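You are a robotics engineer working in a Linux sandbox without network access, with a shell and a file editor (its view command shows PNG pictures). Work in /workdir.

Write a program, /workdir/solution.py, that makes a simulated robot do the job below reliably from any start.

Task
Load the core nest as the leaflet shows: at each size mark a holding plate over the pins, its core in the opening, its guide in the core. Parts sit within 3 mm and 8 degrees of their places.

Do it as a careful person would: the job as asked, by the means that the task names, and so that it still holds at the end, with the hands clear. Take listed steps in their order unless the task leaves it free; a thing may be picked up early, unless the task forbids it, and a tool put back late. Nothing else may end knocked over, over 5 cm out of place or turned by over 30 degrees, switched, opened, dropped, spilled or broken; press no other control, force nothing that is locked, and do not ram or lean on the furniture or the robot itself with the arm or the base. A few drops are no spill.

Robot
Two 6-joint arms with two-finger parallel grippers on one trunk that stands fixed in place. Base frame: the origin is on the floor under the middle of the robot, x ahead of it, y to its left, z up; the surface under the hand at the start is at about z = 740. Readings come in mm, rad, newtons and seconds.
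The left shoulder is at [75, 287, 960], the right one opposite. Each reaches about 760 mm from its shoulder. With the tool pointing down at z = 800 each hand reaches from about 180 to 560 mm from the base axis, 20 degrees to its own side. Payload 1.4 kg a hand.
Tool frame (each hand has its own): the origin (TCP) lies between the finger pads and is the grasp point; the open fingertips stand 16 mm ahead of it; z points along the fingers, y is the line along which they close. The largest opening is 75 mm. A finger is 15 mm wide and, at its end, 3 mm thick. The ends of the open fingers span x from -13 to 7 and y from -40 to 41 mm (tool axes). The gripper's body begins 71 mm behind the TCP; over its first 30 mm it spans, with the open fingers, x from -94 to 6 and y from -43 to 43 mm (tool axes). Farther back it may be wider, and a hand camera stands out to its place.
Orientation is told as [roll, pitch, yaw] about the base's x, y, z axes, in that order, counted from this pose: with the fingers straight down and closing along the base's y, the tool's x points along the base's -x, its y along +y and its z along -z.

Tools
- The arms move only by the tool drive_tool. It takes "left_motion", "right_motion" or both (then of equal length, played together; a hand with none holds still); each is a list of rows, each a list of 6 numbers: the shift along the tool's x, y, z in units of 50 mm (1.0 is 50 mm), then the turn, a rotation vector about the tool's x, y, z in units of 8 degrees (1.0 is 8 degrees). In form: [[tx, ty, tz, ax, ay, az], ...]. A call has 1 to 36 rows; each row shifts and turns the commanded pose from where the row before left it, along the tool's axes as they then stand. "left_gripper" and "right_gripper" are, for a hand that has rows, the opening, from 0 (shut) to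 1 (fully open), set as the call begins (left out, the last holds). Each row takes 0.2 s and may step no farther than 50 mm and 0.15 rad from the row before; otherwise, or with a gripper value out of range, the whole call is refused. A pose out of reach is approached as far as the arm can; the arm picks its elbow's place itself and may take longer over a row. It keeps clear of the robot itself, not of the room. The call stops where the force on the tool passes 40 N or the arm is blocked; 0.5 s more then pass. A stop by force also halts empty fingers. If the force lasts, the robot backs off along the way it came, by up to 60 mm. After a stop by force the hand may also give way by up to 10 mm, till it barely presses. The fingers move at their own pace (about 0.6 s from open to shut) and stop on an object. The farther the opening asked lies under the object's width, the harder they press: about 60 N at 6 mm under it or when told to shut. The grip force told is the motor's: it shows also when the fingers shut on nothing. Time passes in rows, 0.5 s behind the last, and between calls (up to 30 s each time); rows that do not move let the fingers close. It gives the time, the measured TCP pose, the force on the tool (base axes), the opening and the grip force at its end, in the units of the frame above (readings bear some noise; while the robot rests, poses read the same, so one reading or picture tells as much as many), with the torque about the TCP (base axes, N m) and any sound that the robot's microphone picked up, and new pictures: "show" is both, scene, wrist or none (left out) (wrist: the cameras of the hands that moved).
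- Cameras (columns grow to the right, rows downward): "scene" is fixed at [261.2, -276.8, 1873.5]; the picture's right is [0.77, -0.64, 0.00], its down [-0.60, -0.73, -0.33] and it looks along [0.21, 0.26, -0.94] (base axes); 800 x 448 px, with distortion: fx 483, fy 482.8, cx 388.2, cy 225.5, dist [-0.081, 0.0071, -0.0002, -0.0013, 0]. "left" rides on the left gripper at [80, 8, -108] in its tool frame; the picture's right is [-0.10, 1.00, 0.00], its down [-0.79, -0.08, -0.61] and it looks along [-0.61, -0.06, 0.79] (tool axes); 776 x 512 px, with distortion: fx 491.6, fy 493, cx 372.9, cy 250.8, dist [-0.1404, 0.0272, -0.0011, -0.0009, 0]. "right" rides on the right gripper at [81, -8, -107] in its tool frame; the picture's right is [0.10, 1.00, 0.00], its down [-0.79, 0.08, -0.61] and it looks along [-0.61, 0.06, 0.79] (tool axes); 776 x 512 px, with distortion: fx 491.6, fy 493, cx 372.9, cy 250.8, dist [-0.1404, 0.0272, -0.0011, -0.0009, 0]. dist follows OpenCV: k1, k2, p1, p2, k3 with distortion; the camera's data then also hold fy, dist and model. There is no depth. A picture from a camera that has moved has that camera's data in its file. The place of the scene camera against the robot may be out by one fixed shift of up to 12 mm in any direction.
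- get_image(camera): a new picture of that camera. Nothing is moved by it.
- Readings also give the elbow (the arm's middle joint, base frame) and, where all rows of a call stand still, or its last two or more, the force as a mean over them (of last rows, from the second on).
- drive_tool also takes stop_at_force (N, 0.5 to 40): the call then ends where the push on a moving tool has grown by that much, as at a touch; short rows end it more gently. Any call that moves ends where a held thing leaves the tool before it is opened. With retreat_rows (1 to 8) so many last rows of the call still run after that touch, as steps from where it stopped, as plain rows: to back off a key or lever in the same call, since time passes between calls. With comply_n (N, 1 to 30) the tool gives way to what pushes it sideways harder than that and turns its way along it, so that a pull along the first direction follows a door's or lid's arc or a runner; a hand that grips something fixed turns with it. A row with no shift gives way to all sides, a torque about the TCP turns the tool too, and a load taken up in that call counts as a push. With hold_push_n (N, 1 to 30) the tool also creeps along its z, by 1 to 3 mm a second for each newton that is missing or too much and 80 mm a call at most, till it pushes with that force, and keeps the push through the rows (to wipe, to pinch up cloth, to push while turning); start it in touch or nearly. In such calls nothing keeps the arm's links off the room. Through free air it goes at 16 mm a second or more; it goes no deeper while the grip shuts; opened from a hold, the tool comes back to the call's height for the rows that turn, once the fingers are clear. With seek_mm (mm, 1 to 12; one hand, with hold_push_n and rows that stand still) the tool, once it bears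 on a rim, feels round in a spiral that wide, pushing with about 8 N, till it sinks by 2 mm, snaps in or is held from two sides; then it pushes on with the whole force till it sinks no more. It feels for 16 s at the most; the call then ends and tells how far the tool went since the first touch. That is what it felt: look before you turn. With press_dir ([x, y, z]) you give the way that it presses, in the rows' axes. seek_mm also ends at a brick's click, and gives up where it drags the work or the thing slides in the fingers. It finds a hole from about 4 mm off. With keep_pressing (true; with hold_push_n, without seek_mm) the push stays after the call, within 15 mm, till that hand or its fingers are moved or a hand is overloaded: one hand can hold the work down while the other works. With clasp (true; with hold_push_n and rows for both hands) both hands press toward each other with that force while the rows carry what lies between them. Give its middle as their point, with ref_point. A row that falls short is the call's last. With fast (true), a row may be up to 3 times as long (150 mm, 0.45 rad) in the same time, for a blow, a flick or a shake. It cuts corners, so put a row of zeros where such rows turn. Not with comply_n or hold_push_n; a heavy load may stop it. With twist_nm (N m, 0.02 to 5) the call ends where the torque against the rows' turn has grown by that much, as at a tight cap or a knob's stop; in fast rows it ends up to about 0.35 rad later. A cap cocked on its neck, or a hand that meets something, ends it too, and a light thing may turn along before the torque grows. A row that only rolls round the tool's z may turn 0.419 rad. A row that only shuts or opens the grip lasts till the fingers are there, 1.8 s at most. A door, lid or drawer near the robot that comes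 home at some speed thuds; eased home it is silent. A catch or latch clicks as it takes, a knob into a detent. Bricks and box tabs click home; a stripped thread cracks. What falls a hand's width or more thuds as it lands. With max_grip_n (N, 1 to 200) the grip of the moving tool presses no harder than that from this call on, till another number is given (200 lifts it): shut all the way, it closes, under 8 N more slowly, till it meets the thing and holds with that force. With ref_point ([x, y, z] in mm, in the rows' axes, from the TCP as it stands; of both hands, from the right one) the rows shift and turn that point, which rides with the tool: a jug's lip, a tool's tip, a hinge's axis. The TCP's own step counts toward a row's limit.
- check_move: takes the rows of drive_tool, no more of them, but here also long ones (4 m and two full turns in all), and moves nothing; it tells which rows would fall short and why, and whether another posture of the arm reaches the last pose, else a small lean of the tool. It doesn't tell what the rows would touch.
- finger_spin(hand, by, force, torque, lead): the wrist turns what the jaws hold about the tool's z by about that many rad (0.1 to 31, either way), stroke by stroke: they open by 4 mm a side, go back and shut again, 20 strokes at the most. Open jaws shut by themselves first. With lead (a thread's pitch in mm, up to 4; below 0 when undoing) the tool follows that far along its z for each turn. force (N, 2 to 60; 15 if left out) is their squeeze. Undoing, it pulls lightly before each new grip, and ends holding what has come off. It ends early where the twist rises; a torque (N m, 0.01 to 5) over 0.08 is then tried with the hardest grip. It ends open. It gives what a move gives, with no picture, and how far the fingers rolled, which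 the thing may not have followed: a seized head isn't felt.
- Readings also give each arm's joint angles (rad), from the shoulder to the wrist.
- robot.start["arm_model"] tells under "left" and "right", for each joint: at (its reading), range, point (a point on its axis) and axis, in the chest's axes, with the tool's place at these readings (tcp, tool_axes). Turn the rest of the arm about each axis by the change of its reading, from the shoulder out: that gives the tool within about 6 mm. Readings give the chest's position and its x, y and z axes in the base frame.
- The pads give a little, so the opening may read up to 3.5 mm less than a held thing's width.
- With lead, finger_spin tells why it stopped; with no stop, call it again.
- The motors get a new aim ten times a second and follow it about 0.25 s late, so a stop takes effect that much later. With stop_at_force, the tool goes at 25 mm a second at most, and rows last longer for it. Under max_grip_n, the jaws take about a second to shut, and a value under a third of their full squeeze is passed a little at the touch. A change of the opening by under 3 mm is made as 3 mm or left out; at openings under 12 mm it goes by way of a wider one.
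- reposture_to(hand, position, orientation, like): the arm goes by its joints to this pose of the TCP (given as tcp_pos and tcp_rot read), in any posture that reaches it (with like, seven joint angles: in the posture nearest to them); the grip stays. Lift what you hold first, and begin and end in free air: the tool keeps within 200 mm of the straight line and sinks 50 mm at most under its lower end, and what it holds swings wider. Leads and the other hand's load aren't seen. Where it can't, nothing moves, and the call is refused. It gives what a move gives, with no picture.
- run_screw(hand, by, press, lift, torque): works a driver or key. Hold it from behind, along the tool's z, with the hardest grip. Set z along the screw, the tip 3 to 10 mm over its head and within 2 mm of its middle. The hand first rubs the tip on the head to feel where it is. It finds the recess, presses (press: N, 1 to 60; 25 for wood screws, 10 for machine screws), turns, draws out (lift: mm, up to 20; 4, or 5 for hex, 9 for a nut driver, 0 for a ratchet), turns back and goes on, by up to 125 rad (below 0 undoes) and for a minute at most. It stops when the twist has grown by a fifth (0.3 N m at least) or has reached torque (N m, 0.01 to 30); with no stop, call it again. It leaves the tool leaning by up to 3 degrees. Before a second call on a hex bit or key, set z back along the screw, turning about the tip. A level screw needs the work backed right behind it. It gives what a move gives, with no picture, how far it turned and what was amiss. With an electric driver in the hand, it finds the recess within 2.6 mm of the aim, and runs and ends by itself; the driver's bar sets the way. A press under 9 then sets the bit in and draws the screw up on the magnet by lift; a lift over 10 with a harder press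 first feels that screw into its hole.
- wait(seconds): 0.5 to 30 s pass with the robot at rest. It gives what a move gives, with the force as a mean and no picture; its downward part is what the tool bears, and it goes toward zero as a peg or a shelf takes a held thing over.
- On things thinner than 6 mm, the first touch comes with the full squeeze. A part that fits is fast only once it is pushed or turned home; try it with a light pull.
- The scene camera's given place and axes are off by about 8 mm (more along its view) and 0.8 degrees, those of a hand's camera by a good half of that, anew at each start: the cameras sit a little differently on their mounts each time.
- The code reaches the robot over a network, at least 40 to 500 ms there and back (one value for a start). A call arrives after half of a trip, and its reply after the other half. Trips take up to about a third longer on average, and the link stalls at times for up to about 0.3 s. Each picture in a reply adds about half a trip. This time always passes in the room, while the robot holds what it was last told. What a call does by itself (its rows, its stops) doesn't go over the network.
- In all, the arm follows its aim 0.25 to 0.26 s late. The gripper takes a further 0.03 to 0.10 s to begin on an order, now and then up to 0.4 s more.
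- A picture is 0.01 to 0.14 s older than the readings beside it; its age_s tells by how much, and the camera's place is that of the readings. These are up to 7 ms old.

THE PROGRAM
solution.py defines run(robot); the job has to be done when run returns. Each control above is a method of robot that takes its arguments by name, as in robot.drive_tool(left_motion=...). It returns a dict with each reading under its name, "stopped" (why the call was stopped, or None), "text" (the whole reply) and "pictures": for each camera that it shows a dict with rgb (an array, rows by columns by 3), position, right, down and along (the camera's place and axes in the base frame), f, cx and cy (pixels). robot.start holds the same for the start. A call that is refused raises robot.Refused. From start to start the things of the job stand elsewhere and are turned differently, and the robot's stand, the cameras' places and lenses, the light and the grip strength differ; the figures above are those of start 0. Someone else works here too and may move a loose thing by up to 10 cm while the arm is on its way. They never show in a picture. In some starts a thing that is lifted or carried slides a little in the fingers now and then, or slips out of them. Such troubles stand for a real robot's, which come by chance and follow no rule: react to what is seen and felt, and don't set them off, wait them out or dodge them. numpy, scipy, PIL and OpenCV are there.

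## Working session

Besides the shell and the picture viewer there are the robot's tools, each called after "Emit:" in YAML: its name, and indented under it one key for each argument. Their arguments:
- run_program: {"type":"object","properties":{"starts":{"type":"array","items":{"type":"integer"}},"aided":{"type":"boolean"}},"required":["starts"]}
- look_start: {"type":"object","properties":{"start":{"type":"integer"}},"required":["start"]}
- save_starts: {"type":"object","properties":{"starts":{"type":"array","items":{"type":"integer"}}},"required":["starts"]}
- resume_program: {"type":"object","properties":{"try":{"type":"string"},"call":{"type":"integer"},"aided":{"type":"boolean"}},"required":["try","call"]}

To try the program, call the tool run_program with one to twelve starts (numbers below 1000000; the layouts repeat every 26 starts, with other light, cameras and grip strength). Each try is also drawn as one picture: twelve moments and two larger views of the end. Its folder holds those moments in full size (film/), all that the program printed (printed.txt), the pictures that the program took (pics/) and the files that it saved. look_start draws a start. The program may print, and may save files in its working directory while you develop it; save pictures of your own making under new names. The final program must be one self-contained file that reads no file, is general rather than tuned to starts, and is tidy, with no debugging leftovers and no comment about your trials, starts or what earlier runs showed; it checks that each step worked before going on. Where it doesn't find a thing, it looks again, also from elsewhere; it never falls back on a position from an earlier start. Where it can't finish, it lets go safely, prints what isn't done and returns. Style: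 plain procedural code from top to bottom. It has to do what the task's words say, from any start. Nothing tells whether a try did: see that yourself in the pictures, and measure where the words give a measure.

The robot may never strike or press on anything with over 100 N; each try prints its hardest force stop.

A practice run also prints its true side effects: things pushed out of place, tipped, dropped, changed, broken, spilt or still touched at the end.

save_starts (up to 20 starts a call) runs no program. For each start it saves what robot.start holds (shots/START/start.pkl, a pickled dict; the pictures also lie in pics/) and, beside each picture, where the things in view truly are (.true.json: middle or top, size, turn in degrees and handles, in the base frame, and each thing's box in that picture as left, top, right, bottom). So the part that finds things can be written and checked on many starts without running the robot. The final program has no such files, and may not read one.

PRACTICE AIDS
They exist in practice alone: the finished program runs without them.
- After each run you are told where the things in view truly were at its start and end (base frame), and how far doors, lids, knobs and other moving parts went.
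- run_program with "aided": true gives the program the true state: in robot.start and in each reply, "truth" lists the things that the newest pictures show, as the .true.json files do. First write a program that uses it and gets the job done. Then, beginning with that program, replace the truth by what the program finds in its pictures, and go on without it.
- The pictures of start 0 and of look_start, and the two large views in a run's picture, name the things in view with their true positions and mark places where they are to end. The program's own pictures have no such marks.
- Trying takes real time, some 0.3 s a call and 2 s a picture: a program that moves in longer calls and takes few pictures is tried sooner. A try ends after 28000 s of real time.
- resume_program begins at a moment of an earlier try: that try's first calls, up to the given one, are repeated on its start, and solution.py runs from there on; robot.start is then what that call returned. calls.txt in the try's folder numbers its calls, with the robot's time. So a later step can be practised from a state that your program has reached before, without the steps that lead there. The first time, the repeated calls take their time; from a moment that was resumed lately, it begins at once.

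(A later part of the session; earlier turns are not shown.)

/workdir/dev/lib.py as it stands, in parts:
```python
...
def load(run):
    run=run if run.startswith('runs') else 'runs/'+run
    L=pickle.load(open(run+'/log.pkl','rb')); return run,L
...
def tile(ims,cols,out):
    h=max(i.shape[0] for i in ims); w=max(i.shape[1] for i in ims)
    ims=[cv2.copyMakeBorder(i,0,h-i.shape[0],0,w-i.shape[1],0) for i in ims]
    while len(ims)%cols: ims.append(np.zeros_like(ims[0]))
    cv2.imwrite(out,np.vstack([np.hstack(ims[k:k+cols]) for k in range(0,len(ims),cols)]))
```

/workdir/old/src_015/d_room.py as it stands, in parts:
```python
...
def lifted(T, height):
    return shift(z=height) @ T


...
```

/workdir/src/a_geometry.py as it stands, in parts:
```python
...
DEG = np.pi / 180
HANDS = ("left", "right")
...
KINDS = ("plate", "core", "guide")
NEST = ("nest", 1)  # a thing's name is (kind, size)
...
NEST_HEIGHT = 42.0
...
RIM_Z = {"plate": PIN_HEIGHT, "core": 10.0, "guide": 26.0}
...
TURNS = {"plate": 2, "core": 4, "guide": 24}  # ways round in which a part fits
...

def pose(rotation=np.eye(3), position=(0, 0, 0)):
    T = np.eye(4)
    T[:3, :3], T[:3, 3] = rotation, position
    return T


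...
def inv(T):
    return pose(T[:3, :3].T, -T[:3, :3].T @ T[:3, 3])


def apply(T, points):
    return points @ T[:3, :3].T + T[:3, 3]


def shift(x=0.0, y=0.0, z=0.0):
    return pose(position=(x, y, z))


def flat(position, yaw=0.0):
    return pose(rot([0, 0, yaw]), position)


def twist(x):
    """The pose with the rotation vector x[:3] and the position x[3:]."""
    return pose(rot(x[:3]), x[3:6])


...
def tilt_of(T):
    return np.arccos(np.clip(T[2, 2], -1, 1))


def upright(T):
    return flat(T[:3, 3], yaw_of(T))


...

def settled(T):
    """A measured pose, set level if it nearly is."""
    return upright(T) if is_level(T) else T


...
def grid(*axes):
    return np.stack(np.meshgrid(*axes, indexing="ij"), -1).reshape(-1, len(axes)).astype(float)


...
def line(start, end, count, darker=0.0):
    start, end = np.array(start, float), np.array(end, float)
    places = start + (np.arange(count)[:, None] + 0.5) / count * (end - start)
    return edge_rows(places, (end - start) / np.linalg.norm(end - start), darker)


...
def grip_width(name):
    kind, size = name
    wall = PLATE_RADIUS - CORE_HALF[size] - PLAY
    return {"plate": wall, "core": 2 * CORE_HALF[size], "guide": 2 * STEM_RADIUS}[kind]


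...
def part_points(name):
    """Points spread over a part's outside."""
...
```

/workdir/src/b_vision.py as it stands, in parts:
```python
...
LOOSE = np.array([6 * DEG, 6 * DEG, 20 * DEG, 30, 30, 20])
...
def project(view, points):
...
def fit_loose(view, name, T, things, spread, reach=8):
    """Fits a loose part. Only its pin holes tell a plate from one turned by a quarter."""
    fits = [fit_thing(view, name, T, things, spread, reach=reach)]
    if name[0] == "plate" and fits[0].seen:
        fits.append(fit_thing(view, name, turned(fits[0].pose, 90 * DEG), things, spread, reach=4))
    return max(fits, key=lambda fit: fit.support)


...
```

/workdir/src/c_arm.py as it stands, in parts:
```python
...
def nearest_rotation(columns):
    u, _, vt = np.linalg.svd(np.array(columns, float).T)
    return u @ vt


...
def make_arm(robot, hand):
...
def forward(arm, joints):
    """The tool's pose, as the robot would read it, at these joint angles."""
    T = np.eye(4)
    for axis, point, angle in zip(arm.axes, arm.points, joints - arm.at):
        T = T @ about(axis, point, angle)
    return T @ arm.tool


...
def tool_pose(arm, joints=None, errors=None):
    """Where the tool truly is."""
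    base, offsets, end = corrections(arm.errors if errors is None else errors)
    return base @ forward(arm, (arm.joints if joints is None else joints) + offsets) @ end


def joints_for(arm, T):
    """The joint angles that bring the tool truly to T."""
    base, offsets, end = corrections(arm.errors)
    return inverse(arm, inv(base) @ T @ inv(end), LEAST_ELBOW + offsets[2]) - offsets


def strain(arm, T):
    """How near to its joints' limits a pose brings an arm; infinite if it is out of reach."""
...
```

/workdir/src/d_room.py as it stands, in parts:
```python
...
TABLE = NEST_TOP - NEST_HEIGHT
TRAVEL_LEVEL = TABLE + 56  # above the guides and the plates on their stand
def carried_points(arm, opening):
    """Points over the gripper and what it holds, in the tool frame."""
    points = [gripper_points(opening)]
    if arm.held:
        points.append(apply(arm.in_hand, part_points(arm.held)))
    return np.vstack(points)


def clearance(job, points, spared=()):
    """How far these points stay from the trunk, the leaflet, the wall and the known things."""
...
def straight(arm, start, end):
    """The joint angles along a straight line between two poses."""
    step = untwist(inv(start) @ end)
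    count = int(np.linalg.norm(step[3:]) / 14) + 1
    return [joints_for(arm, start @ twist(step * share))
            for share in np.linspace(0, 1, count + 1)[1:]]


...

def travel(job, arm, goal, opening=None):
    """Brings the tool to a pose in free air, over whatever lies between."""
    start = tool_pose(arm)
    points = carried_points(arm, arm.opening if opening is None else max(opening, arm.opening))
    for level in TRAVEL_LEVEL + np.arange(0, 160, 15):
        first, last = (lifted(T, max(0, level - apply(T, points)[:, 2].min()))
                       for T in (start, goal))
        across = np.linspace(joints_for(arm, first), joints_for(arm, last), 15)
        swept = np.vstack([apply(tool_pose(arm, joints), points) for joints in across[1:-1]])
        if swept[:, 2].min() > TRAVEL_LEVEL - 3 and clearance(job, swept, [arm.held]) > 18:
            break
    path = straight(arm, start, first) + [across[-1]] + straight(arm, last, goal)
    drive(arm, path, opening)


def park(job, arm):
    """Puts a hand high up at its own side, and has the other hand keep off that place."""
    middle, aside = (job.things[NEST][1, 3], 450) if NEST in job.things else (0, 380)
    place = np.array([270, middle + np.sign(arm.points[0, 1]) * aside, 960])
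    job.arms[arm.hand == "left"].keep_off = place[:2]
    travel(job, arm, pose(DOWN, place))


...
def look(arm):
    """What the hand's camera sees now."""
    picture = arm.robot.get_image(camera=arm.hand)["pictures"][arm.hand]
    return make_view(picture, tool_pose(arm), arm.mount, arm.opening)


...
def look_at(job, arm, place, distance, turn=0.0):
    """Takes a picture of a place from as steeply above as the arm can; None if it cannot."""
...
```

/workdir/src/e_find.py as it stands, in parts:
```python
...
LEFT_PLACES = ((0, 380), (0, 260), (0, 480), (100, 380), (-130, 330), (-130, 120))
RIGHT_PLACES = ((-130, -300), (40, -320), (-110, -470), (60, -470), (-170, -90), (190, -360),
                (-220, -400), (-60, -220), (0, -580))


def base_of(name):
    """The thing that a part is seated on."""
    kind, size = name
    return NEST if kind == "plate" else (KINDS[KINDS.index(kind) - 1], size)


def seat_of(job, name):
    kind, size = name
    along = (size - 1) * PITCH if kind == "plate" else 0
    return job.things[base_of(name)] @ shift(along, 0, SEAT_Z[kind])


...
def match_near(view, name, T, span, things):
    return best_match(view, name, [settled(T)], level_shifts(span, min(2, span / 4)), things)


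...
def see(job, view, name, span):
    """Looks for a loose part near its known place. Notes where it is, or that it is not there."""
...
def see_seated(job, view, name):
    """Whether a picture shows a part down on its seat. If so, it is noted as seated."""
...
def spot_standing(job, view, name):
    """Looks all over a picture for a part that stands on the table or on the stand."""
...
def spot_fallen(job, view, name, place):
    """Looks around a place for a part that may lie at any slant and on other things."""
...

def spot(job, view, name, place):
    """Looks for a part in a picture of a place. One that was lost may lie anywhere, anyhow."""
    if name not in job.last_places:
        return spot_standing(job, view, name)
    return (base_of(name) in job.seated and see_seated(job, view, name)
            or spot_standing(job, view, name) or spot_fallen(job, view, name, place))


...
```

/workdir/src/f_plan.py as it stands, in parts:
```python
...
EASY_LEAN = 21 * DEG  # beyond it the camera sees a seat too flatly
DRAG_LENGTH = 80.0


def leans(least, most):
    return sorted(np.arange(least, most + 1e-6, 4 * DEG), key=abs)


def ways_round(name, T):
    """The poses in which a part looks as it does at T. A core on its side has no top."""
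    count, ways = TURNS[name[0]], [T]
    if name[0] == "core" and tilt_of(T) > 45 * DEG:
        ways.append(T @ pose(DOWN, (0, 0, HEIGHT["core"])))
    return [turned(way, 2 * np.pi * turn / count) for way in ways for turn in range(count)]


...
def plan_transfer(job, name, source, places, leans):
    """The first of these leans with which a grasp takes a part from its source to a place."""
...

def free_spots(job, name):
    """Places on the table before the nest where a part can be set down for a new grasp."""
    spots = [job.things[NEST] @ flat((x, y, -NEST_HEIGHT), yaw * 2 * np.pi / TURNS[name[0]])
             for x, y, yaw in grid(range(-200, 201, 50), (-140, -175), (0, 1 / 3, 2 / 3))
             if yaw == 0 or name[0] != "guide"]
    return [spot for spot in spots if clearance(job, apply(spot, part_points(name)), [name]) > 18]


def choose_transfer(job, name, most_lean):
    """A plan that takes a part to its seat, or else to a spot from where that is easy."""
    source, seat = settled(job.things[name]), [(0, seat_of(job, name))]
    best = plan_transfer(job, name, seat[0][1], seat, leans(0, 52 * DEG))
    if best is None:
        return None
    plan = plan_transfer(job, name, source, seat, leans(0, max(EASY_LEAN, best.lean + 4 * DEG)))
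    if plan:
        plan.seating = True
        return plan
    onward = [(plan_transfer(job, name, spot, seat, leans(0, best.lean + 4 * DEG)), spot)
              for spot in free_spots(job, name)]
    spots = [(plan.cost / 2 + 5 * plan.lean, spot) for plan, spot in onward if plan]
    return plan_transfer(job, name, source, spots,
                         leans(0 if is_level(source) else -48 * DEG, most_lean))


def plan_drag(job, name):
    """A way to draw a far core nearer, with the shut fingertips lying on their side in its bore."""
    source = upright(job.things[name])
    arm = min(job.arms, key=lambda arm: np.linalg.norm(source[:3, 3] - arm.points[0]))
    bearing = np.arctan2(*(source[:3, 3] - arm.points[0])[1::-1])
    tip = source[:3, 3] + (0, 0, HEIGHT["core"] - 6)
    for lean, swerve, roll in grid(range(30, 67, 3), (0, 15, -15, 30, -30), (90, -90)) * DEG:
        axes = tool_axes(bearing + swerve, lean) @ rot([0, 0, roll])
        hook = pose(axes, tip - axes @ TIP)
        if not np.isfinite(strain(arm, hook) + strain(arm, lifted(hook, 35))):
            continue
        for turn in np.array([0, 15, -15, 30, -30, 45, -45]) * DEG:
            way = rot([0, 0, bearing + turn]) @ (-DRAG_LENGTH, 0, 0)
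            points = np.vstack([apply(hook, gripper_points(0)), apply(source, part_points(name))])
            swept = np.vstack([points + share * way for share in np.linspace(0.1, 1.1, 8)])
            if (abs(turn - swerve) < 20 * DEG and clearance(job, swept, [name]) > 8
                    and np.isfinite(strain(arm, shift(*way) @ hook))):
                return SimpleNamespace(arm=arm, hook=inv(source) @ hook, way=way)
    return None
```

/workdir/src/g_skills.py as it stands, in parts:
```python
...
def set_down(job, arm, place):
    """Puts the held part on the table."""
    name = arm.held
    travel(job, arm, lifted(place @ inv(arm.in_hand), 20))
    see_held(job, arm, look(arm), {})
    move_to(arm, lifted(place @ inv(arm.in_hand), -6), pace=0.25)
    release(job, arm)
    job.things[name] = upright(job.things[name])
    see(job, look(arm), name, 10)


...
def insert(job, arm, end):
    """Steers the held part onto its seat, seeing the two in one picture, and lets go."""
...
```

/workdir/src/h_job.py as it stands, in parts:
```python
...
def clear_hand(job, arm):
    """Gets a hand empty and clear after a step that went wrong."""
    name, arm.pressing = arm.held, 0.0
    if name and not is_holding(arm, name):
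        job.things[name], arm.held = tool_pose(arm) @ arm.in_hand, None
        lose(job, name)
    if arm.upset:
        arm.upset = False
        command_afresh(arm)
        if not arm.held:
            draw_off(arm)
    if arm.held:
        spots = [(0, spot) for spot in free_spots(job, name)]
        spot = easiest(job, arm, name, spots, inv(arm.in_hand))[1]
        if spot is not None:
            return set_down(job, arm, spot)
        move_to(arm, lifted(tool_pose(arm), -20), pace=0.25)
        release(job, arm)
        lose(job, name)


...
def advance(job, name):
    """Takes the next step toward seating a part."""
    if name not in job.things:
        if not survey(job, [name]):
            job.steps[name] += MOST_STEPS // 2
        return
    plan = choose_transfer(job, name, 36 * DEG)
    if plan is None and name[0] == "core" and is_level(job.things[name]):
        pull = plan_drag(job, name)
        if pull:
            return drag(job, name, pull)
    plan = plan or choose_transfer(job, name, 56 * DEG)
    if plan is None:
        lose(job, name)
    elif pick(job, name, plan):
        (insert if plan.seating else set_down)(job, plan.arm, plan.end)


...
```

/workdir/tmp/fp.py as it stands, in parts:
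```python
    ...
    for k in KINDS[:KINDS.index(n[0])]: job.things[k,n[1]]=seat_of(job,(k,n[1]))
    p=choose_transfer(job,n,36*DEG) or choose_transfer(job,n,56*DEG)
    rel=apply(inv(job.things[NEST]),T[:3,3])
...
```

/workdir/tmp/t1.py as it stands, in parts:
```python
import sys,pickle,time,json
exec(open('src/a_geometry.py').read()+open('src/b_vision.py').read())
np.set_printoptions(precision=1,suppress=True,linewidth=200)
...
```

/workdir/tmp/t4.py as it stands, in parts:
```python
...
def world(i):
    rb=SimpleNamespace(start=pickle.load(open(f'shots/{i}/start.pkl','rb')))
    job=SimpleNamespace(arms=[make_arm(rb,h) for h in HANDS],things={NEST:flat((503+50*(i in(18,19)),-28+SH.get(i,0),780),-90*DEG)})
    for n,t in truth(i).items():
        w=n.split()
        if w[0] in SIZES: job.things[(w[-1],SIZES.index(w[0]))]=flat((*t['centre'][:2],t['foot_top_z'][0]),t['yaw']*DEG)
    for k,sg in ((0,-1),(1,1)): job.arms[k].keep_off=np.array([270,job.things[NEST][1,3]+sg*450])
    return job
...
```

View /workdir/tmp/a.png

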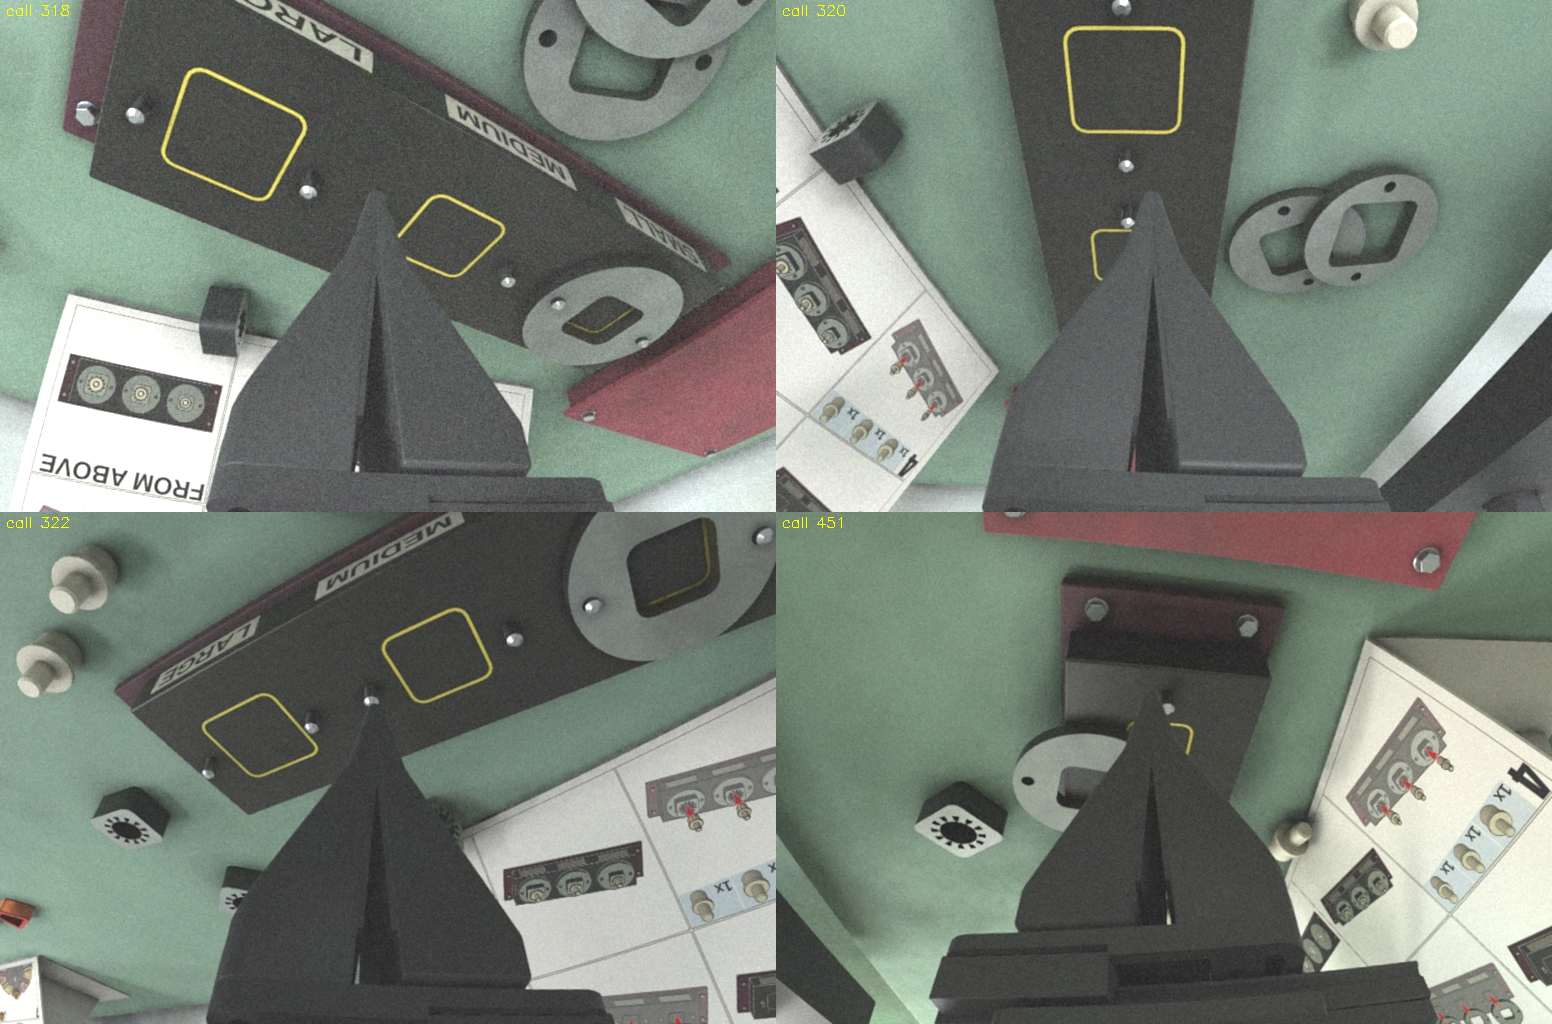

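```bash
cd /workdir && export OMP_NUM_THREADS=1; cat > tmp/ch.py <<'EOF'
exec(open('/workdir/dev/lib.py').read())
for run in sorted(glob.glob('runs/%s_*'%sys.argv[1])):
    run,L=load(run); i=int(run.split('start')[1])%26
    rb=SimpleNamespace(start=pickle.load(open(f'shots/{i}/start.pkl','rb'))); A={h:make_arm(rb,h) for h in HANDS}
    out=[]
    for l in L:
        if l[0]=='drive' and l[8]:
            arm=A[l[2]]; Q=np.vstack([l[3],l[4]]); P=np.array([forward(arm,q)[:3,3] for a,b in zip(Q,Q[1:]) for q in np.linspace(a,b,8)])
            if np.linalg.norm(P[0,:2]-P[-1,:2])>60: out.append('%s%d:%.0f'%(l[8][0][0],l[8][1],P[:,2].max()-740))
    print(run[5:],*out)
EOF
python3 tmp/ch.py 019
```

```text
019_start1 p0:101 p1:104 p1:101 p2:106 p2:100 c0:231 c0:105 c1:113 c2:125 c2:109 g0:134 g1:140 g2:136
019_start10 p0:101 p1:99 p2:226 p2:103 c0:102 c0:106 c1:123 c1:105 c2:146 c2:111 g0:101 g0:133 g1:99 g1:134 g2:138
019_start12 p0:98 p1:119 p2:232 p2:98 c0:88 c0:104 c1:109 c1:106 c2:109 c2:108 g0:97 g0:133 g1:133 g2:99 g2:133
019_start16 p0:99 p1:99 p2:199 p2:97 c1:209 c1:113 c2:128 c2:107 g1:138 g2:136
019_start18 p0:97 p1:98 p2:203 p2:101 c0:129 c0:107 c1:129 c2:127 c2:116 g0:97 g0:135 g1:150 g2:141
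019_start19 p0:96 p1:91 p1:97 p2:97 c0:103 c0:102 c1:117 c2:116 c2:108 g0:109 g0:131 g1:133 g2:130
019_start2 p0:98 p1:91 p1:96 p2:151 p2:97 c0:114 c0:108 c1:104 c2:99 c2:105 g0:98 g0:135 g1:132 g2:133
019_start24 p0:102 p1:102 p1:101 p2:106 p2:98 c0:100 c0:107 c1:112 c2:139 c2:106 g0:96 g0:136 g1:143 g2:135
019_start25 p0:98 p1:123 p2:103 p2:94 c0:100 c0:110 c1:106 c2:183 c2:104 g0:109 g0:136 g1:134 g2:134
019_start3 p0:98 p1:101 p1:99 p2:103 p2:99 c0:237 c0:109 c1:108 c2:117 c2:107 g0:125 g0:132 g1:135 g2:133
019_start8 p0:98 p1:100 p2:106 p2:98 c0:215 c0:108 c1:107 c2:116 c2:108 g0:125 g0:133 g1:140 g2:133
019_start9 p0:100 p1:124 p2:166 p2:96 c0:121 c0:107 c1:110 c2:209 c2:106 g0:113 g0:138 g1:135 g2:121 g2:134
```

```bash
cd /workdir && export OMP_NUM_THREADS=1; python3 - <<'EOF'
def sub(f,a,b):
    s=open(f).read(); assert s.count(a)==1,(f,a,s.count(a)); open(f,'w').write(s.replace(a,b))
sub('src/d_room.py','''def travel(job, arm, goal, opening=None):
    """Brings the tool to a pose in free air, over whatever lies between."""
    start = tool_pose(arm)
    points = carried_points(arm, arm.opening if opening is None else max(opening, arm.opening))
    for level in TRAVEL_LEVEL + np.arange(0, 160, 15):
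        first, last = (lifted(T, max(0, level - apply(T, points)[:, 2].min()))
                       for T in (start, goal))
        across = np.linspace(joints_for(arm, first), joints_for(arm, last), 15)
        swept = np.vstack([apply(tool_pose(arm, joints), points) for joints in across[1:-1]])
        if swept[:, 2].min() > TRAVEL_LEVEL - 3 and clearance(job, swept, [arm.held]) > 18:
            break
    path = straight(arm, start, first) + [across[-1]] + straight(arm, last, goal)
    drive(arm, path, opening)
''','''def travel(job, arm, goal, opening=None):
    """Brings the tool to a pose in free air, over or before whatever lies between."""
    start = tool_pose(arm)
    points = carried_points(arm, arm.opening if opening is None else max(opening, arm.opening))
    for level, detour in grid(TRAVEL_LEVEL + np.arange(0, 160, 15), (0, 50, 100)):
        first, last = (lifted(T, max(0, level - apply(T, points)[:, 2].min()))
                       for T in (start, goal))
        corners = [joints_for(arm, first), joints_for(arm, last)]
        if detour:
            middle = shift(x=-detour) @ tool_pose(arm, np.mean(corners, 0))
            if np.isinf(strain(arm, middle)):
                continue
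            corners.insert(1, joints_for(arm, middle))
        across = np.vstack([np.linspace(a, b, 12) for a, b in zip(corners, corners[1:])])
        swept = np.vstack([apply(tool_pose(arm, joints), points) for joints in across[1:-1]])
        path = straight(arm, start, first) + corners[1:] + straight(arm, last, goal)
        if swept[:, 2].min() > TRAVEL_LEVEL - 3 and clearance(job, swept, [arm.held]) > 18:
            break
    drive(arm, path, opening)
''')
EOF
cat > tmp/t6.py <<'EOF'
exec(open('/workdir/tmp/t4.py').read().split("if __name__")[0])
PATH=[]
def drive(arm,path,opening=None,pace=1): PATH[:]=[arm.joints]+list(path)
for i in map(int,sys.argv[1:]):
    job=world(i); out=[]; t=time.time()
    for k in KINDS[:2]:
        for s in range(3):
            n=(k,s); txt=k[0]+str(s)+':'
            for step in range(7):
                p=choose_transfer(job,n,36*DEG)
                if p is None and k=='core':
                    d=plan_drag(job,n)
                    if d: job.things[n]=shift(*d.way*.85)@job.things[n]; continue
                p=p or choose_transfer(job,n,56*DEG)
                arm=p.arm; arm.held=n; arm.in_hand=inv(p.grasp); arm.opening=grip_width(n); arm.joints=joints_for(arm,lifted(p.start@p.grasp,25))
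                travel(job,arm,lifted(p.end@p.grasp,RIM_Z[k]+25 if p.seating else 20))
                z=max((forward(arm,q)@arm.in_hand)[2,3] for a,b in zip(PATH,PATH[1:]) for q in np.linspace(a,b,8))-740
                txt+='%.0f'%z; job.things[n]=p.end; arm.held=None
                if p.seating: break
                txt+='>'
            job.things[n]=seat_of(job,n); out.append(txt)
    print(i,' '.join(out),flush=True)
EOF
(python3 tmp/t6.py 1 10 12 16 18 2 > tmp/o1.txt & python3 tmp/t6.py 25 3 8 9 0 5 > tmp/o2.txt; wait); cat tmp/o1.txt tmp/o2.txt
```

```text
1 p0:80 p1:80 p2:137>80 c0:95>75 c1:75 c2:82>75
10 p0:80 p1:80 p2:195>80 c0:59>75 c1:74>75 c2:74>75
12 p0:80 p1:80 p2:166>80 c0:57>75 c1:78>75 c2:64>75
16 p0:80 p1:80 p2:169>80 c0:75>75 c1:145>75 c2:76>75
18 p0:80 p1:80 p2:137>80 c0:74>75 c1:56>75 c2:69>76
2 p0:80 p1:58>80 p2:105>80 c0:78>75 c1:75 c2:79>75
25 p0:80 p1:80 p2:141>80 c0:71>75 c1:75 c2:141>75
3 p0:80 p1:59>80 p2:136>80 c0:93>75 c1:75 c2:75>75
8 p0:80 p1:80 p2:78>80 c0:94>75 c1:75 c2:75>75
9 p0:80 p1:80 p2:138>80 c0:73>75 c1:75 c2:138>75
0 p0:81 p1:80 p2:154>80 c0:72>75 c1:80>75 c2:192>75
5 p0:80 p1:80 p2:109>80 c0:71>75 c1:163>75 c2:75
```

```bash
cd /workdir && export OMP_NUM_THREADS=1; python3 - <<'EOF'
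def sub(f,a,b):
    s=open(f).read(); assert s.count(a)==1,(f,a,s.count(a)); open(f,'w').write(s.replace(a,b))
s=open('src/d_room.py').read()
a=s.index('def travel('); b=s.index('def park(')
s=s[:a]+'''def is_free(job, arm, corners, points):
    """Whether a way through these joint angles keeps up and clear, the more so the farther on."""
    poses = [tool_pose(arm, joints)
             for a, b in zip(corners, corners[1:]) for joints in np.linspace(a, b, 12)]
    for T in poses[1:-1]:
        swept = apply(T, points)
        away = min(np.linalg.norm((T - end)[:3, 3]) for end in (poses[0], poses[-1]))
        if (swept[:, 2].min() < TRAVEL_LEVEL - 3
                or clearance(job, swept, [arm.held]) < min(18, 5 + 0.2 * away)):
            return False
    return True


def travel(job, arm, goal, opening=None):
    """Brings the tool to a pose in free air, before or over whatever lies between."""
    start = tool_pose(arm)
    points = carried_points(arm, arm.opening if opening is None else max(opening, arm.opening))
    for level, detour in grid(TRAVEL_LEVEL + np.arange(0, 160, 15), (0, 50, 100)):
        first, last = (lifted(T, max(0, level - apply(T, points)[:, 2].min()))
                       for T in (start, goal))
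        corners = [joints_for(arm, first), joints_for(arm, last)]
        middle = shift(x=-detour) @ tool_pose(arm, np.mean(corners, 0))
        if detour and np.isfinite(strain(arm, middle)):
            corners.insert(1, joints_for(arm, middle))
        if is_free(job, arm, corners, points):
            break
    drive(arm, straight(arm, start, first) + corners[1:] + straight(arm, last, goal), opening)


'''+s[b:]
open('src/d_room.py','w').write(s)
EOF
(python3 tmp/t6.py 1 10 12 16 18 2 > tmp/o1.txt & python3 tmp/t6.py 25 3 8 9 0 5 > tmp/o2.txt; wait); cat tmp/o1.txt tmp/o2.txt
```

```text
1 p0:80 p1:80 p2:124>80 c0:95>75 c1:75 c2:82>75
10 p0:80 p1:80 p2:195>80 c0:59>75 c1:74>75 c2:74>75
12 p0:80 p1:80 p2:140>80 c0:57>75 c1:78>75 c2:64>75
16 p0:80 p1:80 p2:161>80 c0:75>75 c1:145>75 c2:76>75
18 p0:80 p1:80 p2:121>80 c0:74>75 c1:56>75 c2:69>76
2 p0:80 p1:58>80 p2:78>80 c0:78>75 c1:75 c2:79>75
25 p0:80 p1:80 p2:125>80 c0:71>75 c1:75 c2:141>75
3 p0:80 p1:59>80 p2:125>80 c0:93>75 c1:75 c2:75>75
8 p0:80 p1:80 p2:78>80 c0:94>75 c1:75 c2:75>75
9 p0:80 p1:80 p2:124>80 c0:73>75 c1:75 c2:138>75
0 p0:81 p1:80 p2:127>80 c0:72>75 c1:78>75 c2:192>75
5 p0:80 p1:80 p2:91>80 c0:71>75 c1:163>75 c2:75
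```

```bash
cd /workdir && export OMP_NUM_THREADS=1; cat > tmp/t7.py <<'EOF'
src=open('/workdir/tmp/t6.py').read().split("for i in map")
exec(src[0]); _f=is_free; C=[]
def is_free(job,arm,corners,points):
    r=_f(job,arm,corners,points)
    poses=[tool_pose(arm,j) for a,b in zip(corners,corners[1:]) for j in np.linspace(a,b,12)]
    lo=[apply(T,points)[:,2].min()-TRAVEL_LEVEL for T in poses]; cl=[clearance(job,apply(T,points),[arm.held]) for T in poses]
    k=int(np.argmin(cl))
    C.append((r,len(corners),'low %.0f@%d'%(min(lo),np.argmin(lo)),'hi %.0f'%max(lo),'clear %.0f@%d'%(cl[k],k),poses[k][:3,3].round(),(corners[-1]-corners[0]).round(1)))
    if r:
        if len(C)>5:
            print(arm.held,arm.hand,poses[0][:3,3],poses[-1][:3,3])
            for c in C[:3]+C[-4:]: print('   ',*c)
        C.clear()
    return r
exec("for i in map"+src[1])
EOF
python3 tmp/t7.py 10 0 16
```

```text
('plate', 2) left [564.1 497.  941.1] [361.4 -54.5 949.8]
    False 2 low -0@0 hi 2 clear -52@2 [601. 380. 816.] [ 1.2 -0.4  0.8 -0.3 -0.2 -0.4]
    False 3 low -0@0 hi 3 clear -44@3 [591. 406. 817.] [ 1.2 -0.4  0.8 -0.3 -0.2 -0.4]
    False 3 low -0@0 hi 6 clear -38@2 [586. 434. 818.] [ 1.2 -0.4  0.8 -0.3 -0.2 -0.4]
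    False 3 low 114@0 hi 126 clear 10@2 [581. 436. 934.] [ 1.2 -0.5  0.9 -0.4 -0.2 -0.4]
    False 3 low 114@0 hi 132 clear 13@1 [575. 465. 934.] [ 1.2 -0.5  0.9 -0.4 -0.2 -0.4]
    False 2 low 126@0 hi 137 clear 14@2 [587. 378. 946.] [ 1.2 -0.5  0.8 -0.3 -0.2 -0.4]
    True 3 low 126@0 hi 138 clear 21@2 [575. 435. 946.] [ 1.2 -0.5  0.8 -0.3 -0.2 -0.4]
10 p0:80 p1:80 p2:195>80 c0:59>75 c1:74>75 c2:74>75
('plate', 2) left [546.9 304.8 873.5] [287.3  22.  873.5]
    False 2 low -0@0 hi 3 clear -17@0 [547. 305. 813.] [ 0.9 -0.4  0.8 -0.4  0.   0.6]
    False 3 low -0@0 hi 4 clear -17@0 [547. 305. 813.] [ 0.9 -0.4  0.8 -0.4  0.   0.6]
    False 3 low -0@0 hi 6 clear -17@0 [547. 305. 813.] [ 0.9 -0.4  0.8 -0.4  0.   0.6]
    False 3 low 45@0 hi 55 clear -4@0 [547. 305. 858.] [ 0.9 -0.5  0.9 -0.4  0.   0.6]
    False 2 low 60@0 hi 66 clear 0@0 [547. 305. 873.] [ 0.9 -0.5  0.9 -0.4  0.   0.6]
    False 3 low 60@0 hi 68 clear 0@0 [547. 305. 873.] [ 0.9 -0.5  0.9 -0.4  0.   0.6]
    True 3 low 60@0 hi 71 clear 0@0 [547. 305. 873.] [ 0.9 -0.5  0.9 -0.4  0.   0.6]
('core', 2) right [ 653.2 -315.3  918.3] [ 358.4 -130.6  918.3]
    False 2 low -0@0 hi 17 clear -10@3 [ 602. -232.  841.] [ 0.6 -0.9  1.5 -0.7  0.3  0.4]
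    False 3 low -0@0 hi 18 clear -6@4 [ 610. -253.  841.] [ 0.6 -0.9  1.5 -0.7  0.3  0.4]
    False 3 low -0@0 hi 22 clear 0@4 [ 597. -248.  846.] [ 0.6 -0.9  1.5 -0.7  0.3  0.4]
    False 3 low 75@0 hi 116 clear 14@3 [ 616. -263.  929.] [ 0.6 -1.1  1.7 -0.6  0.3  0.4]
    False 2 low 90@0 hi 126 clear 7@2 [ 627. -258.  939.] [ 0.6 -1.2  1.7 -0.6  0.3  0.4]
    False 3 low 90@0 hi 129 clear 10@3 [ 628. -268.  940.] [ 0.6 -1.2  1.7 -0.6  0.3  0.4]
    True 3 low 90@0 hi 136 clear 18@3 [ 619. -263.  946.] [ 0.6 -1.2  1.7 -0.6  0.3  0.4]
0 p0:81 p1:80 p2:127>80 c0:72>75 c1:78>75 c2:192>75
('plate', 2) left [558.8 298.3 904.5] [287.3 -26.1 904.5]
    False 2 low -0@0 hi 3 clear -26@0 [559. 298. 815.] [ 1.  -0.4  0.8 -0.4  0.1  0.4]
    False 3 low -0@0 hi 4 clear -26@1 [552. 274. 816.] [ 1.  -0.4  0.8 -0.4  0.1  0.4]
    False 3 low -0@0 hi 6 clear -26@0 [559. 298. 815.] [ 1.  -0.4  0.8 -0.4  0.1  0.4]
    False 3 low 75@0 hi 88 clear -1@0 [559. 298. 890.] [ 1.  -0.5  0.9 -0.4  0.1  0.4]
    False 2 low 90@0 hi 98 clear 3@0 [559. 298. 905.] [ 1.  -0.6  1.  -0.5  0.1  0.4]
    False 3 low 90@0 hi 100 clear 3@0 [559. 298. 905.] [ 1.  -0.6  1.  -0.5  0.1  0.4]
    True 3 low 90@0 hi 105 clear 3@0 [559. 298. 905.] [ 1.  -0.6  1.  -0.5  0.1  0.4]
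('core', 1) right [ 654.8 -353.9  888.3] [358.4 -80.6 888.3]
    False 2 low 0@11 hi 12 clear -10@3 [ 609. -239.  838.] [ 0.8 -0.8  1.4 -0.6  0.2  0.3]
    False 3 low 0@23 hi 14 clear -2@5 [ 602. -250.  840.] [ 0.8 -0.8  1.4 -0.6  0.2  0.3]
    False 3 low 0@23 hi 17 clear 8@5 [ 585. -242.  844.] [ 0.8 -0.8  1.4 -0.6  0.2  0.3]
    False 3 low 45@23 hi 71 clear 15@4 [ 603. -262.  894.] [ 0.8 -0.9  1.4 -0.5  0.2  0.3]
    False 2 low 60@11 hi 81 clear 7@3 [ 610. -239.  905.] [ 0.8 -0.9  1.4 -0.5  0.2  0.3]
    False 3 low 60@23 hi 83 clear 15@5 [ 603. -250.  908.] [ 0.8 -0.9  1.4 -0.5  0.2  0.3]
    True 3 low 60@23 hi 89 clear 19@4 [ 604. -262.  911.] [ 0.8 -0.9  1.4 -0.5  0.2  0.3]
16 p0:80 p1:80 p2:161>80 c0:75>75 c1:145>75 c2:76>75
```

```bash
cd /workdir && export OMP_NUM_THREADS=1; cat > tmp/top2.py <<'EOF'
exec(open('/workdir/dev/lib.py').read())
sys.path.insert(0,'tmp'); from lay import truth
SH={11:-100,15:-100,2:-50,6:-50,7:-50,19:-50,13:50,18:50,10:100,23:100,12:200}
ims=[]
for i in range(26):
    st=pickle.load(open(f'shots/{i}/start.pkl','rb')); p=st['pictures']['scene']
    v=SimpleNamespace(picture=p,camera=pose(nearest_rotation([p[k] for k in('right','down','along')]),p['position']))
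    N=np.array([503+50*(i in(18,19)),-25+SH.get(i,0),740])
    G=grid(np.arange(400,-100,-2.),np.arange(480,-300,-2.),[0])+N
    px=project(v,G).reshape(250,390,2).astype(np.float32)
    im=cv2.remap(p['rgb'][...,::-1].copy(),px,None,cv2.INTER_CUBIC); im=np.clip(im*(150/np.percentile(im,80)),0,255).astype(np.uint8)
    P=lambda a,s:(int((480-s)/2),int((400-a)/2))
    cv2.line(im,P(88,345),P(88,-195),(0,0,255),1); cv2.line(im,P(88,345),P(400,345),(0,0,255),1); cv2.line(im,P(88,-195),P(400,-195),(0,0,255),1)
    cv2.rectangle(im,P(-66,214),P(66,-214),(0,255,255),1)
    cv2.putText(im,str(i),(5,15),0,0.5,(0,255,255),1); ims.append(im)
tile(ims[:16],4,'tmp/a.png'); tile(ims[16:],4,'tmp/b.png')
EOF
python3 tmp/top2.py
```

```text
(no output)
```

View /workdir/tmp/a.png

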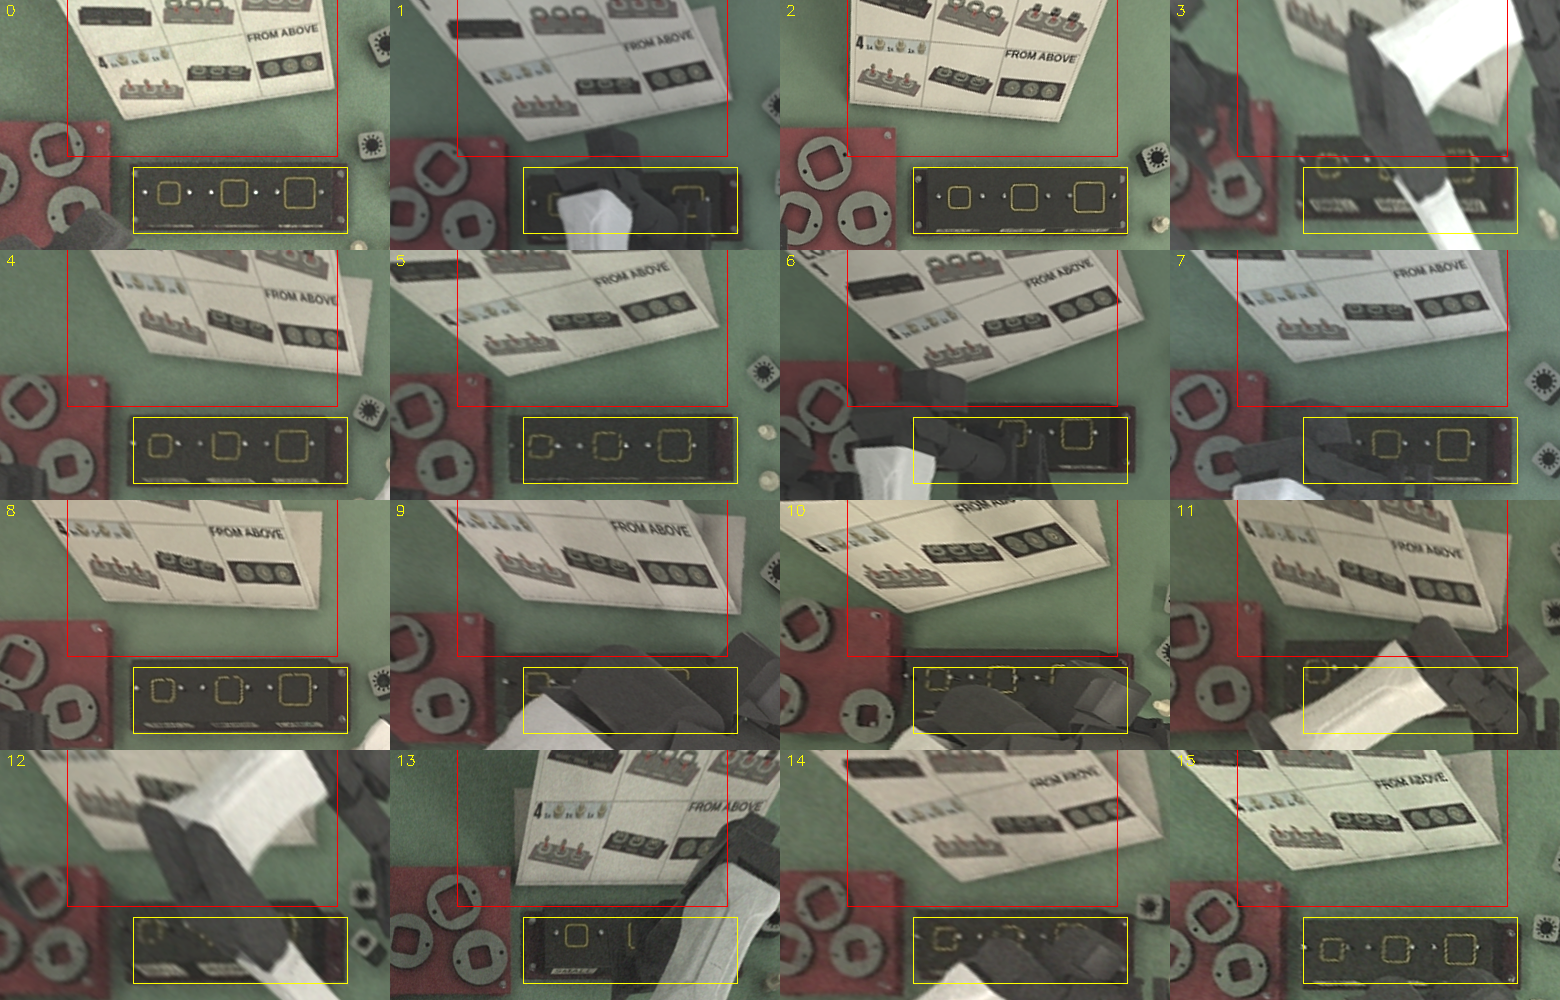

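```bash
cd /workdir && export OMP_NUM_THREADS=1; python3 - <<'EOF'
def sub(f,a,b):
    s=open(f).read(); assert s.count(a)==1,(f,a,s.count(a)); open(f,'w').write(s.replace(a,b))
s=open('src/d_room.py').read()
a=s.index('def is_free('); b=s.index('def park(')
s=s[:a]+'''def travel(job, arm, goal, opening=None):
    """Brings the tool to a pose in free air, before or over whatever lies between."""
    start = tool_pose(arm)
    points = carried_points(arm, arm.opening if opening is None else max(opening, arm.opening))
    for level, detour in grid(TRAVEL_LEVEL + np.arange(0, 160, 15), (0, 50, 100)):
        first, last = (lifted(T, max(0, level - apply(T, points)[:, 2].min()))
                       for T in (start, goal))
        corners = [joints_for(arm, first), joints_for(arm, last)]
        middle = shift(x=-detour) @ tool_pose(arm, np.mean(corners, 0))
        if detour and np.isfinite(strain(arm, middle)):
            corners.insert(1, joints_for(arm, middle))
        across = np.vstack([np.linspace(a, b, 15) for a, b in zip(corners, corners[1:])])
        swept = np.vstack([apply(tool_pose(arm, joints), points) for joints in across[1:-1]])
        if swept[:, 2].min() > TRAVEL_LEVEL - 3 and clearance(job, swept, [arm.held]) > 18:
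            break
    drive(arm, straight(arm, start, first) + corners[1:] + straight(arm, last, goal), opening)


'''+s[b:]
open('src/d_room.py','w').write(s)

sub('src/a_geometry.py','''def settled(T):''','''def is_toppled(T):
    return tilt_of(T) > 45 * DEG


def settled(T):''')
sub('src/f_plan.py','tilt_of(T) > 45 * DEG','is_toppled(T)')
sub('src/f_plan.py','''DRAG_LENGTH = 80.0
''','''DRAG_LENGTH = 80.0
LYING = {"plate": 0.0, "core": 90 * DEG, "guide": 79 * DEG}  # a part's tilt when on its side
''')
s=open('src/f_plan.py').read()
a=s.index('def free_spots('); b=s.index('def choose_transfer(')
s=s[:a]+'''def free_spots(job, name, tilt=0.0):
    """Places on the table before the nest where a part can be set down for a new grasp."""
    points, slant = part_points(name), twist([0, tilt, 0, 0, 0, 0])
    z = -NEST_HEIGHT - apply(slant, points)[:, 2].min()
    yaws = range(0, 360, 45) if tilt else range(0, 360 // TURNS[name[0]], 30)
    spots = [job.things[NEST] @ flat((x, y, z), yaw * DEG) @ slant
             for x, y, yaw in grid(range(-200, 201, 50), (-140, -175), yaws)]
    return [spot for spot in spots if clearance(job, apply(spot, points), [name]) > 18]


'''+s[b:]
a=s.index('def plan_drag(')
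s=s[:a]+'''def plan_laying(job, name):
    """A plan that moves a toppled part, still on its side, to where it can be stood up."""
    onward = [(plan_transfer(job, name, spot, [(0, spot)], [-40 * DEG]), spot)
              for spot in free_spots(job, name, LYING[name[0]])]
    spots = [(plan.cost / 2, spot) for plan, spot in onward if plan]
    return plan_transfer(job, name, job.things[name], spots, leans(32 * DEG, 88 * DEG)[::-1])


'''+s[a:]
open('src/f_plan.py','w').write(s)
sub('src/g_skills.py','''    job.things[name] = upright(job.things[name])
    see(job, look(arm), name, 10)''','''    job.things[name][:3, :3] = place[:3, :3]
    see(job, look(arm), name, 10)''')
sub('src/h_job.py','''    plan = plan or choose_transfer(job, name, 56 * DEG)
''','''    plan = plan or choose_transfer(job, name, 56 * DEG)
    if plan is None and is_toppled(job.things[name]):
        plan = plan_laying(job, name)
''')
sub('src/h_job.py','''        spots = [(0, spot) for spot in free_spots(job, name)]
''','''        spots = [(9 * tilt, spot) for tilt in (0, LYING[name[0]])
                 for spot in free_spots(job, name, tilt)]
''')
s=open('src/e_find.py').read()
a=s.index('def spot(job')
s=s[:a]+'''def confirm(job, name):
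    """Looks at a part that was spotted from nearer and from aside. Forgets it if it is not there."""
    T = job.things.pop(name)
    for turn in (30 * DEG, -30 * DEG, 0):
        view = look_at(job, job.arms[int(T[1, 3] < 0)], T[:3, 3], 250, turn)
        if view:
            fit = fit_loose(view, name, match_near(view, name, T, 12, job.things), job.things, LOOSE)
            if fit.quality > 0.62 and fit.support > 24:
                job.things[name] = fit.pose
                return


def spot(job, view, name, place):
    """Looks for a part in a picture of a place. One that was lost may lie anywhere, anyhow."""
    if name not in job.last_places:
        spot_standing(job, view, name)
    elif base_of(name) in job.seated and see_seated(job, view, name):
        return
    elif spot_standing(job, view, name) or spot_fallen(job, view, name, place):
        confirm(job, name)


def survey(job, names):
    """Looks from place to place till these parts are all found. Tells whether they are."""
    around = LEFT_PLACES + RIGHT_PLACES if names[0][0] == "plate" else RIGHT_PLACES + LEFT_PLACES
    looks = [(job.last_places[name][:2] + (x, y), distance, turn * DEG)
             for name in names if name in job.last_places
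             for x, y, distance, turn in LOOKS_AFTER_LOSS]
    looks += [(place, 330, 0) for place in job.things[NEST][:2, 3] + around]
    for (x, y), distance, turn in looks:
        missing = [name for name in names if name not in job.things]
        place = np.array([x, y, TABLE])
        view = missing and look_at(job, job.arms[int(y < 0)], place, distance, turn)
        for name in missing if view else ():
            spot(job, view, name, place)
    return all(name in job.things for name in names)
'''
s=s.replace('''                (-220, -400), (-60, -220), (0, -580))
''','''                (-220, -400), (-60, -220), (0, -580))
# Looks for a part that was lost: the place, from where it was last, the distance and the turn.
LOOKS_AFTER_LOSS = ((0, 0, 290, 0), (0, 0, 330, 60), (0, 0, 330, -60), (-160, 0, 330, 0),
                    (-80, 150, 330, 40), (-80, -150, 330, -40), (80, 150, 330, -40),
                    (80, -150, 330, 40), (140, 0, 330, 60), (140, 0, 330, -60))
''')
open('src/e_find.py','w').write(s)
EOF
sed -i 's/    p=choose_transfer(job,n,36\*DEG) or choose_transfer(job,n,56\*DEG)$/    p=choose_transfer(job,n,36*DEG) or choose_transfer(job,n,56*DEG)\n    if p: continue\n    p=plan_laying(job,n)\n    if p: job.things[n]=p.end; q=choose_transfer(job,n,36*DEG); print("   then",p.end[:3,3],q and (q.arm.hand,round(q.lean\/DEG),q.seating))/' tmp/fp.py
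(python3 tmp/fp.py 0 > tmp/o1.txt & python3 tmp/fp.py 1 > tmp/o2.txt; wait); cat tmp/o1.txt tmp/o2.txt
```

```text
   then [ 362.8 -135.3  750.3] ('left', -32, False)
2 ('guide', 0) tilt 82 head 56 [133.  -2.  15.] ('right', 88, False) 7s
6 ('core', 0) tilt 90 head 114 [ 89. 174. -22.] None 3s
   then [365.2 118.7 761. ] ('left', -40, False)
12 ('core', 0) tilt 90 head 7 [-146. -221.  -21.] ('left', 88, False) 4s
   then [ 351.3 -131.6  750.3] ('left', -32, False)
26 ('guide', 0) tilt 79 head -38 [-11. -12.  15.] ('right', 88, False) 6s
34 ('guide', 2) tilt 133 head 69 [-27. -85.  -6.] None 5s
40 ('guide', 2) tilt 80 head 87 [ 84.  89. -28.] None 10s
64 ('guide', 1) tilt 80 head 76 [ 22. 136. -29.] None 10s
   then [ 325.4 -110.1  750.3] ('left', -32, False)
63 ('guide', 0) tilt 81 head 67 [103.  25.  13.] ('right', 88, False) 6s
```

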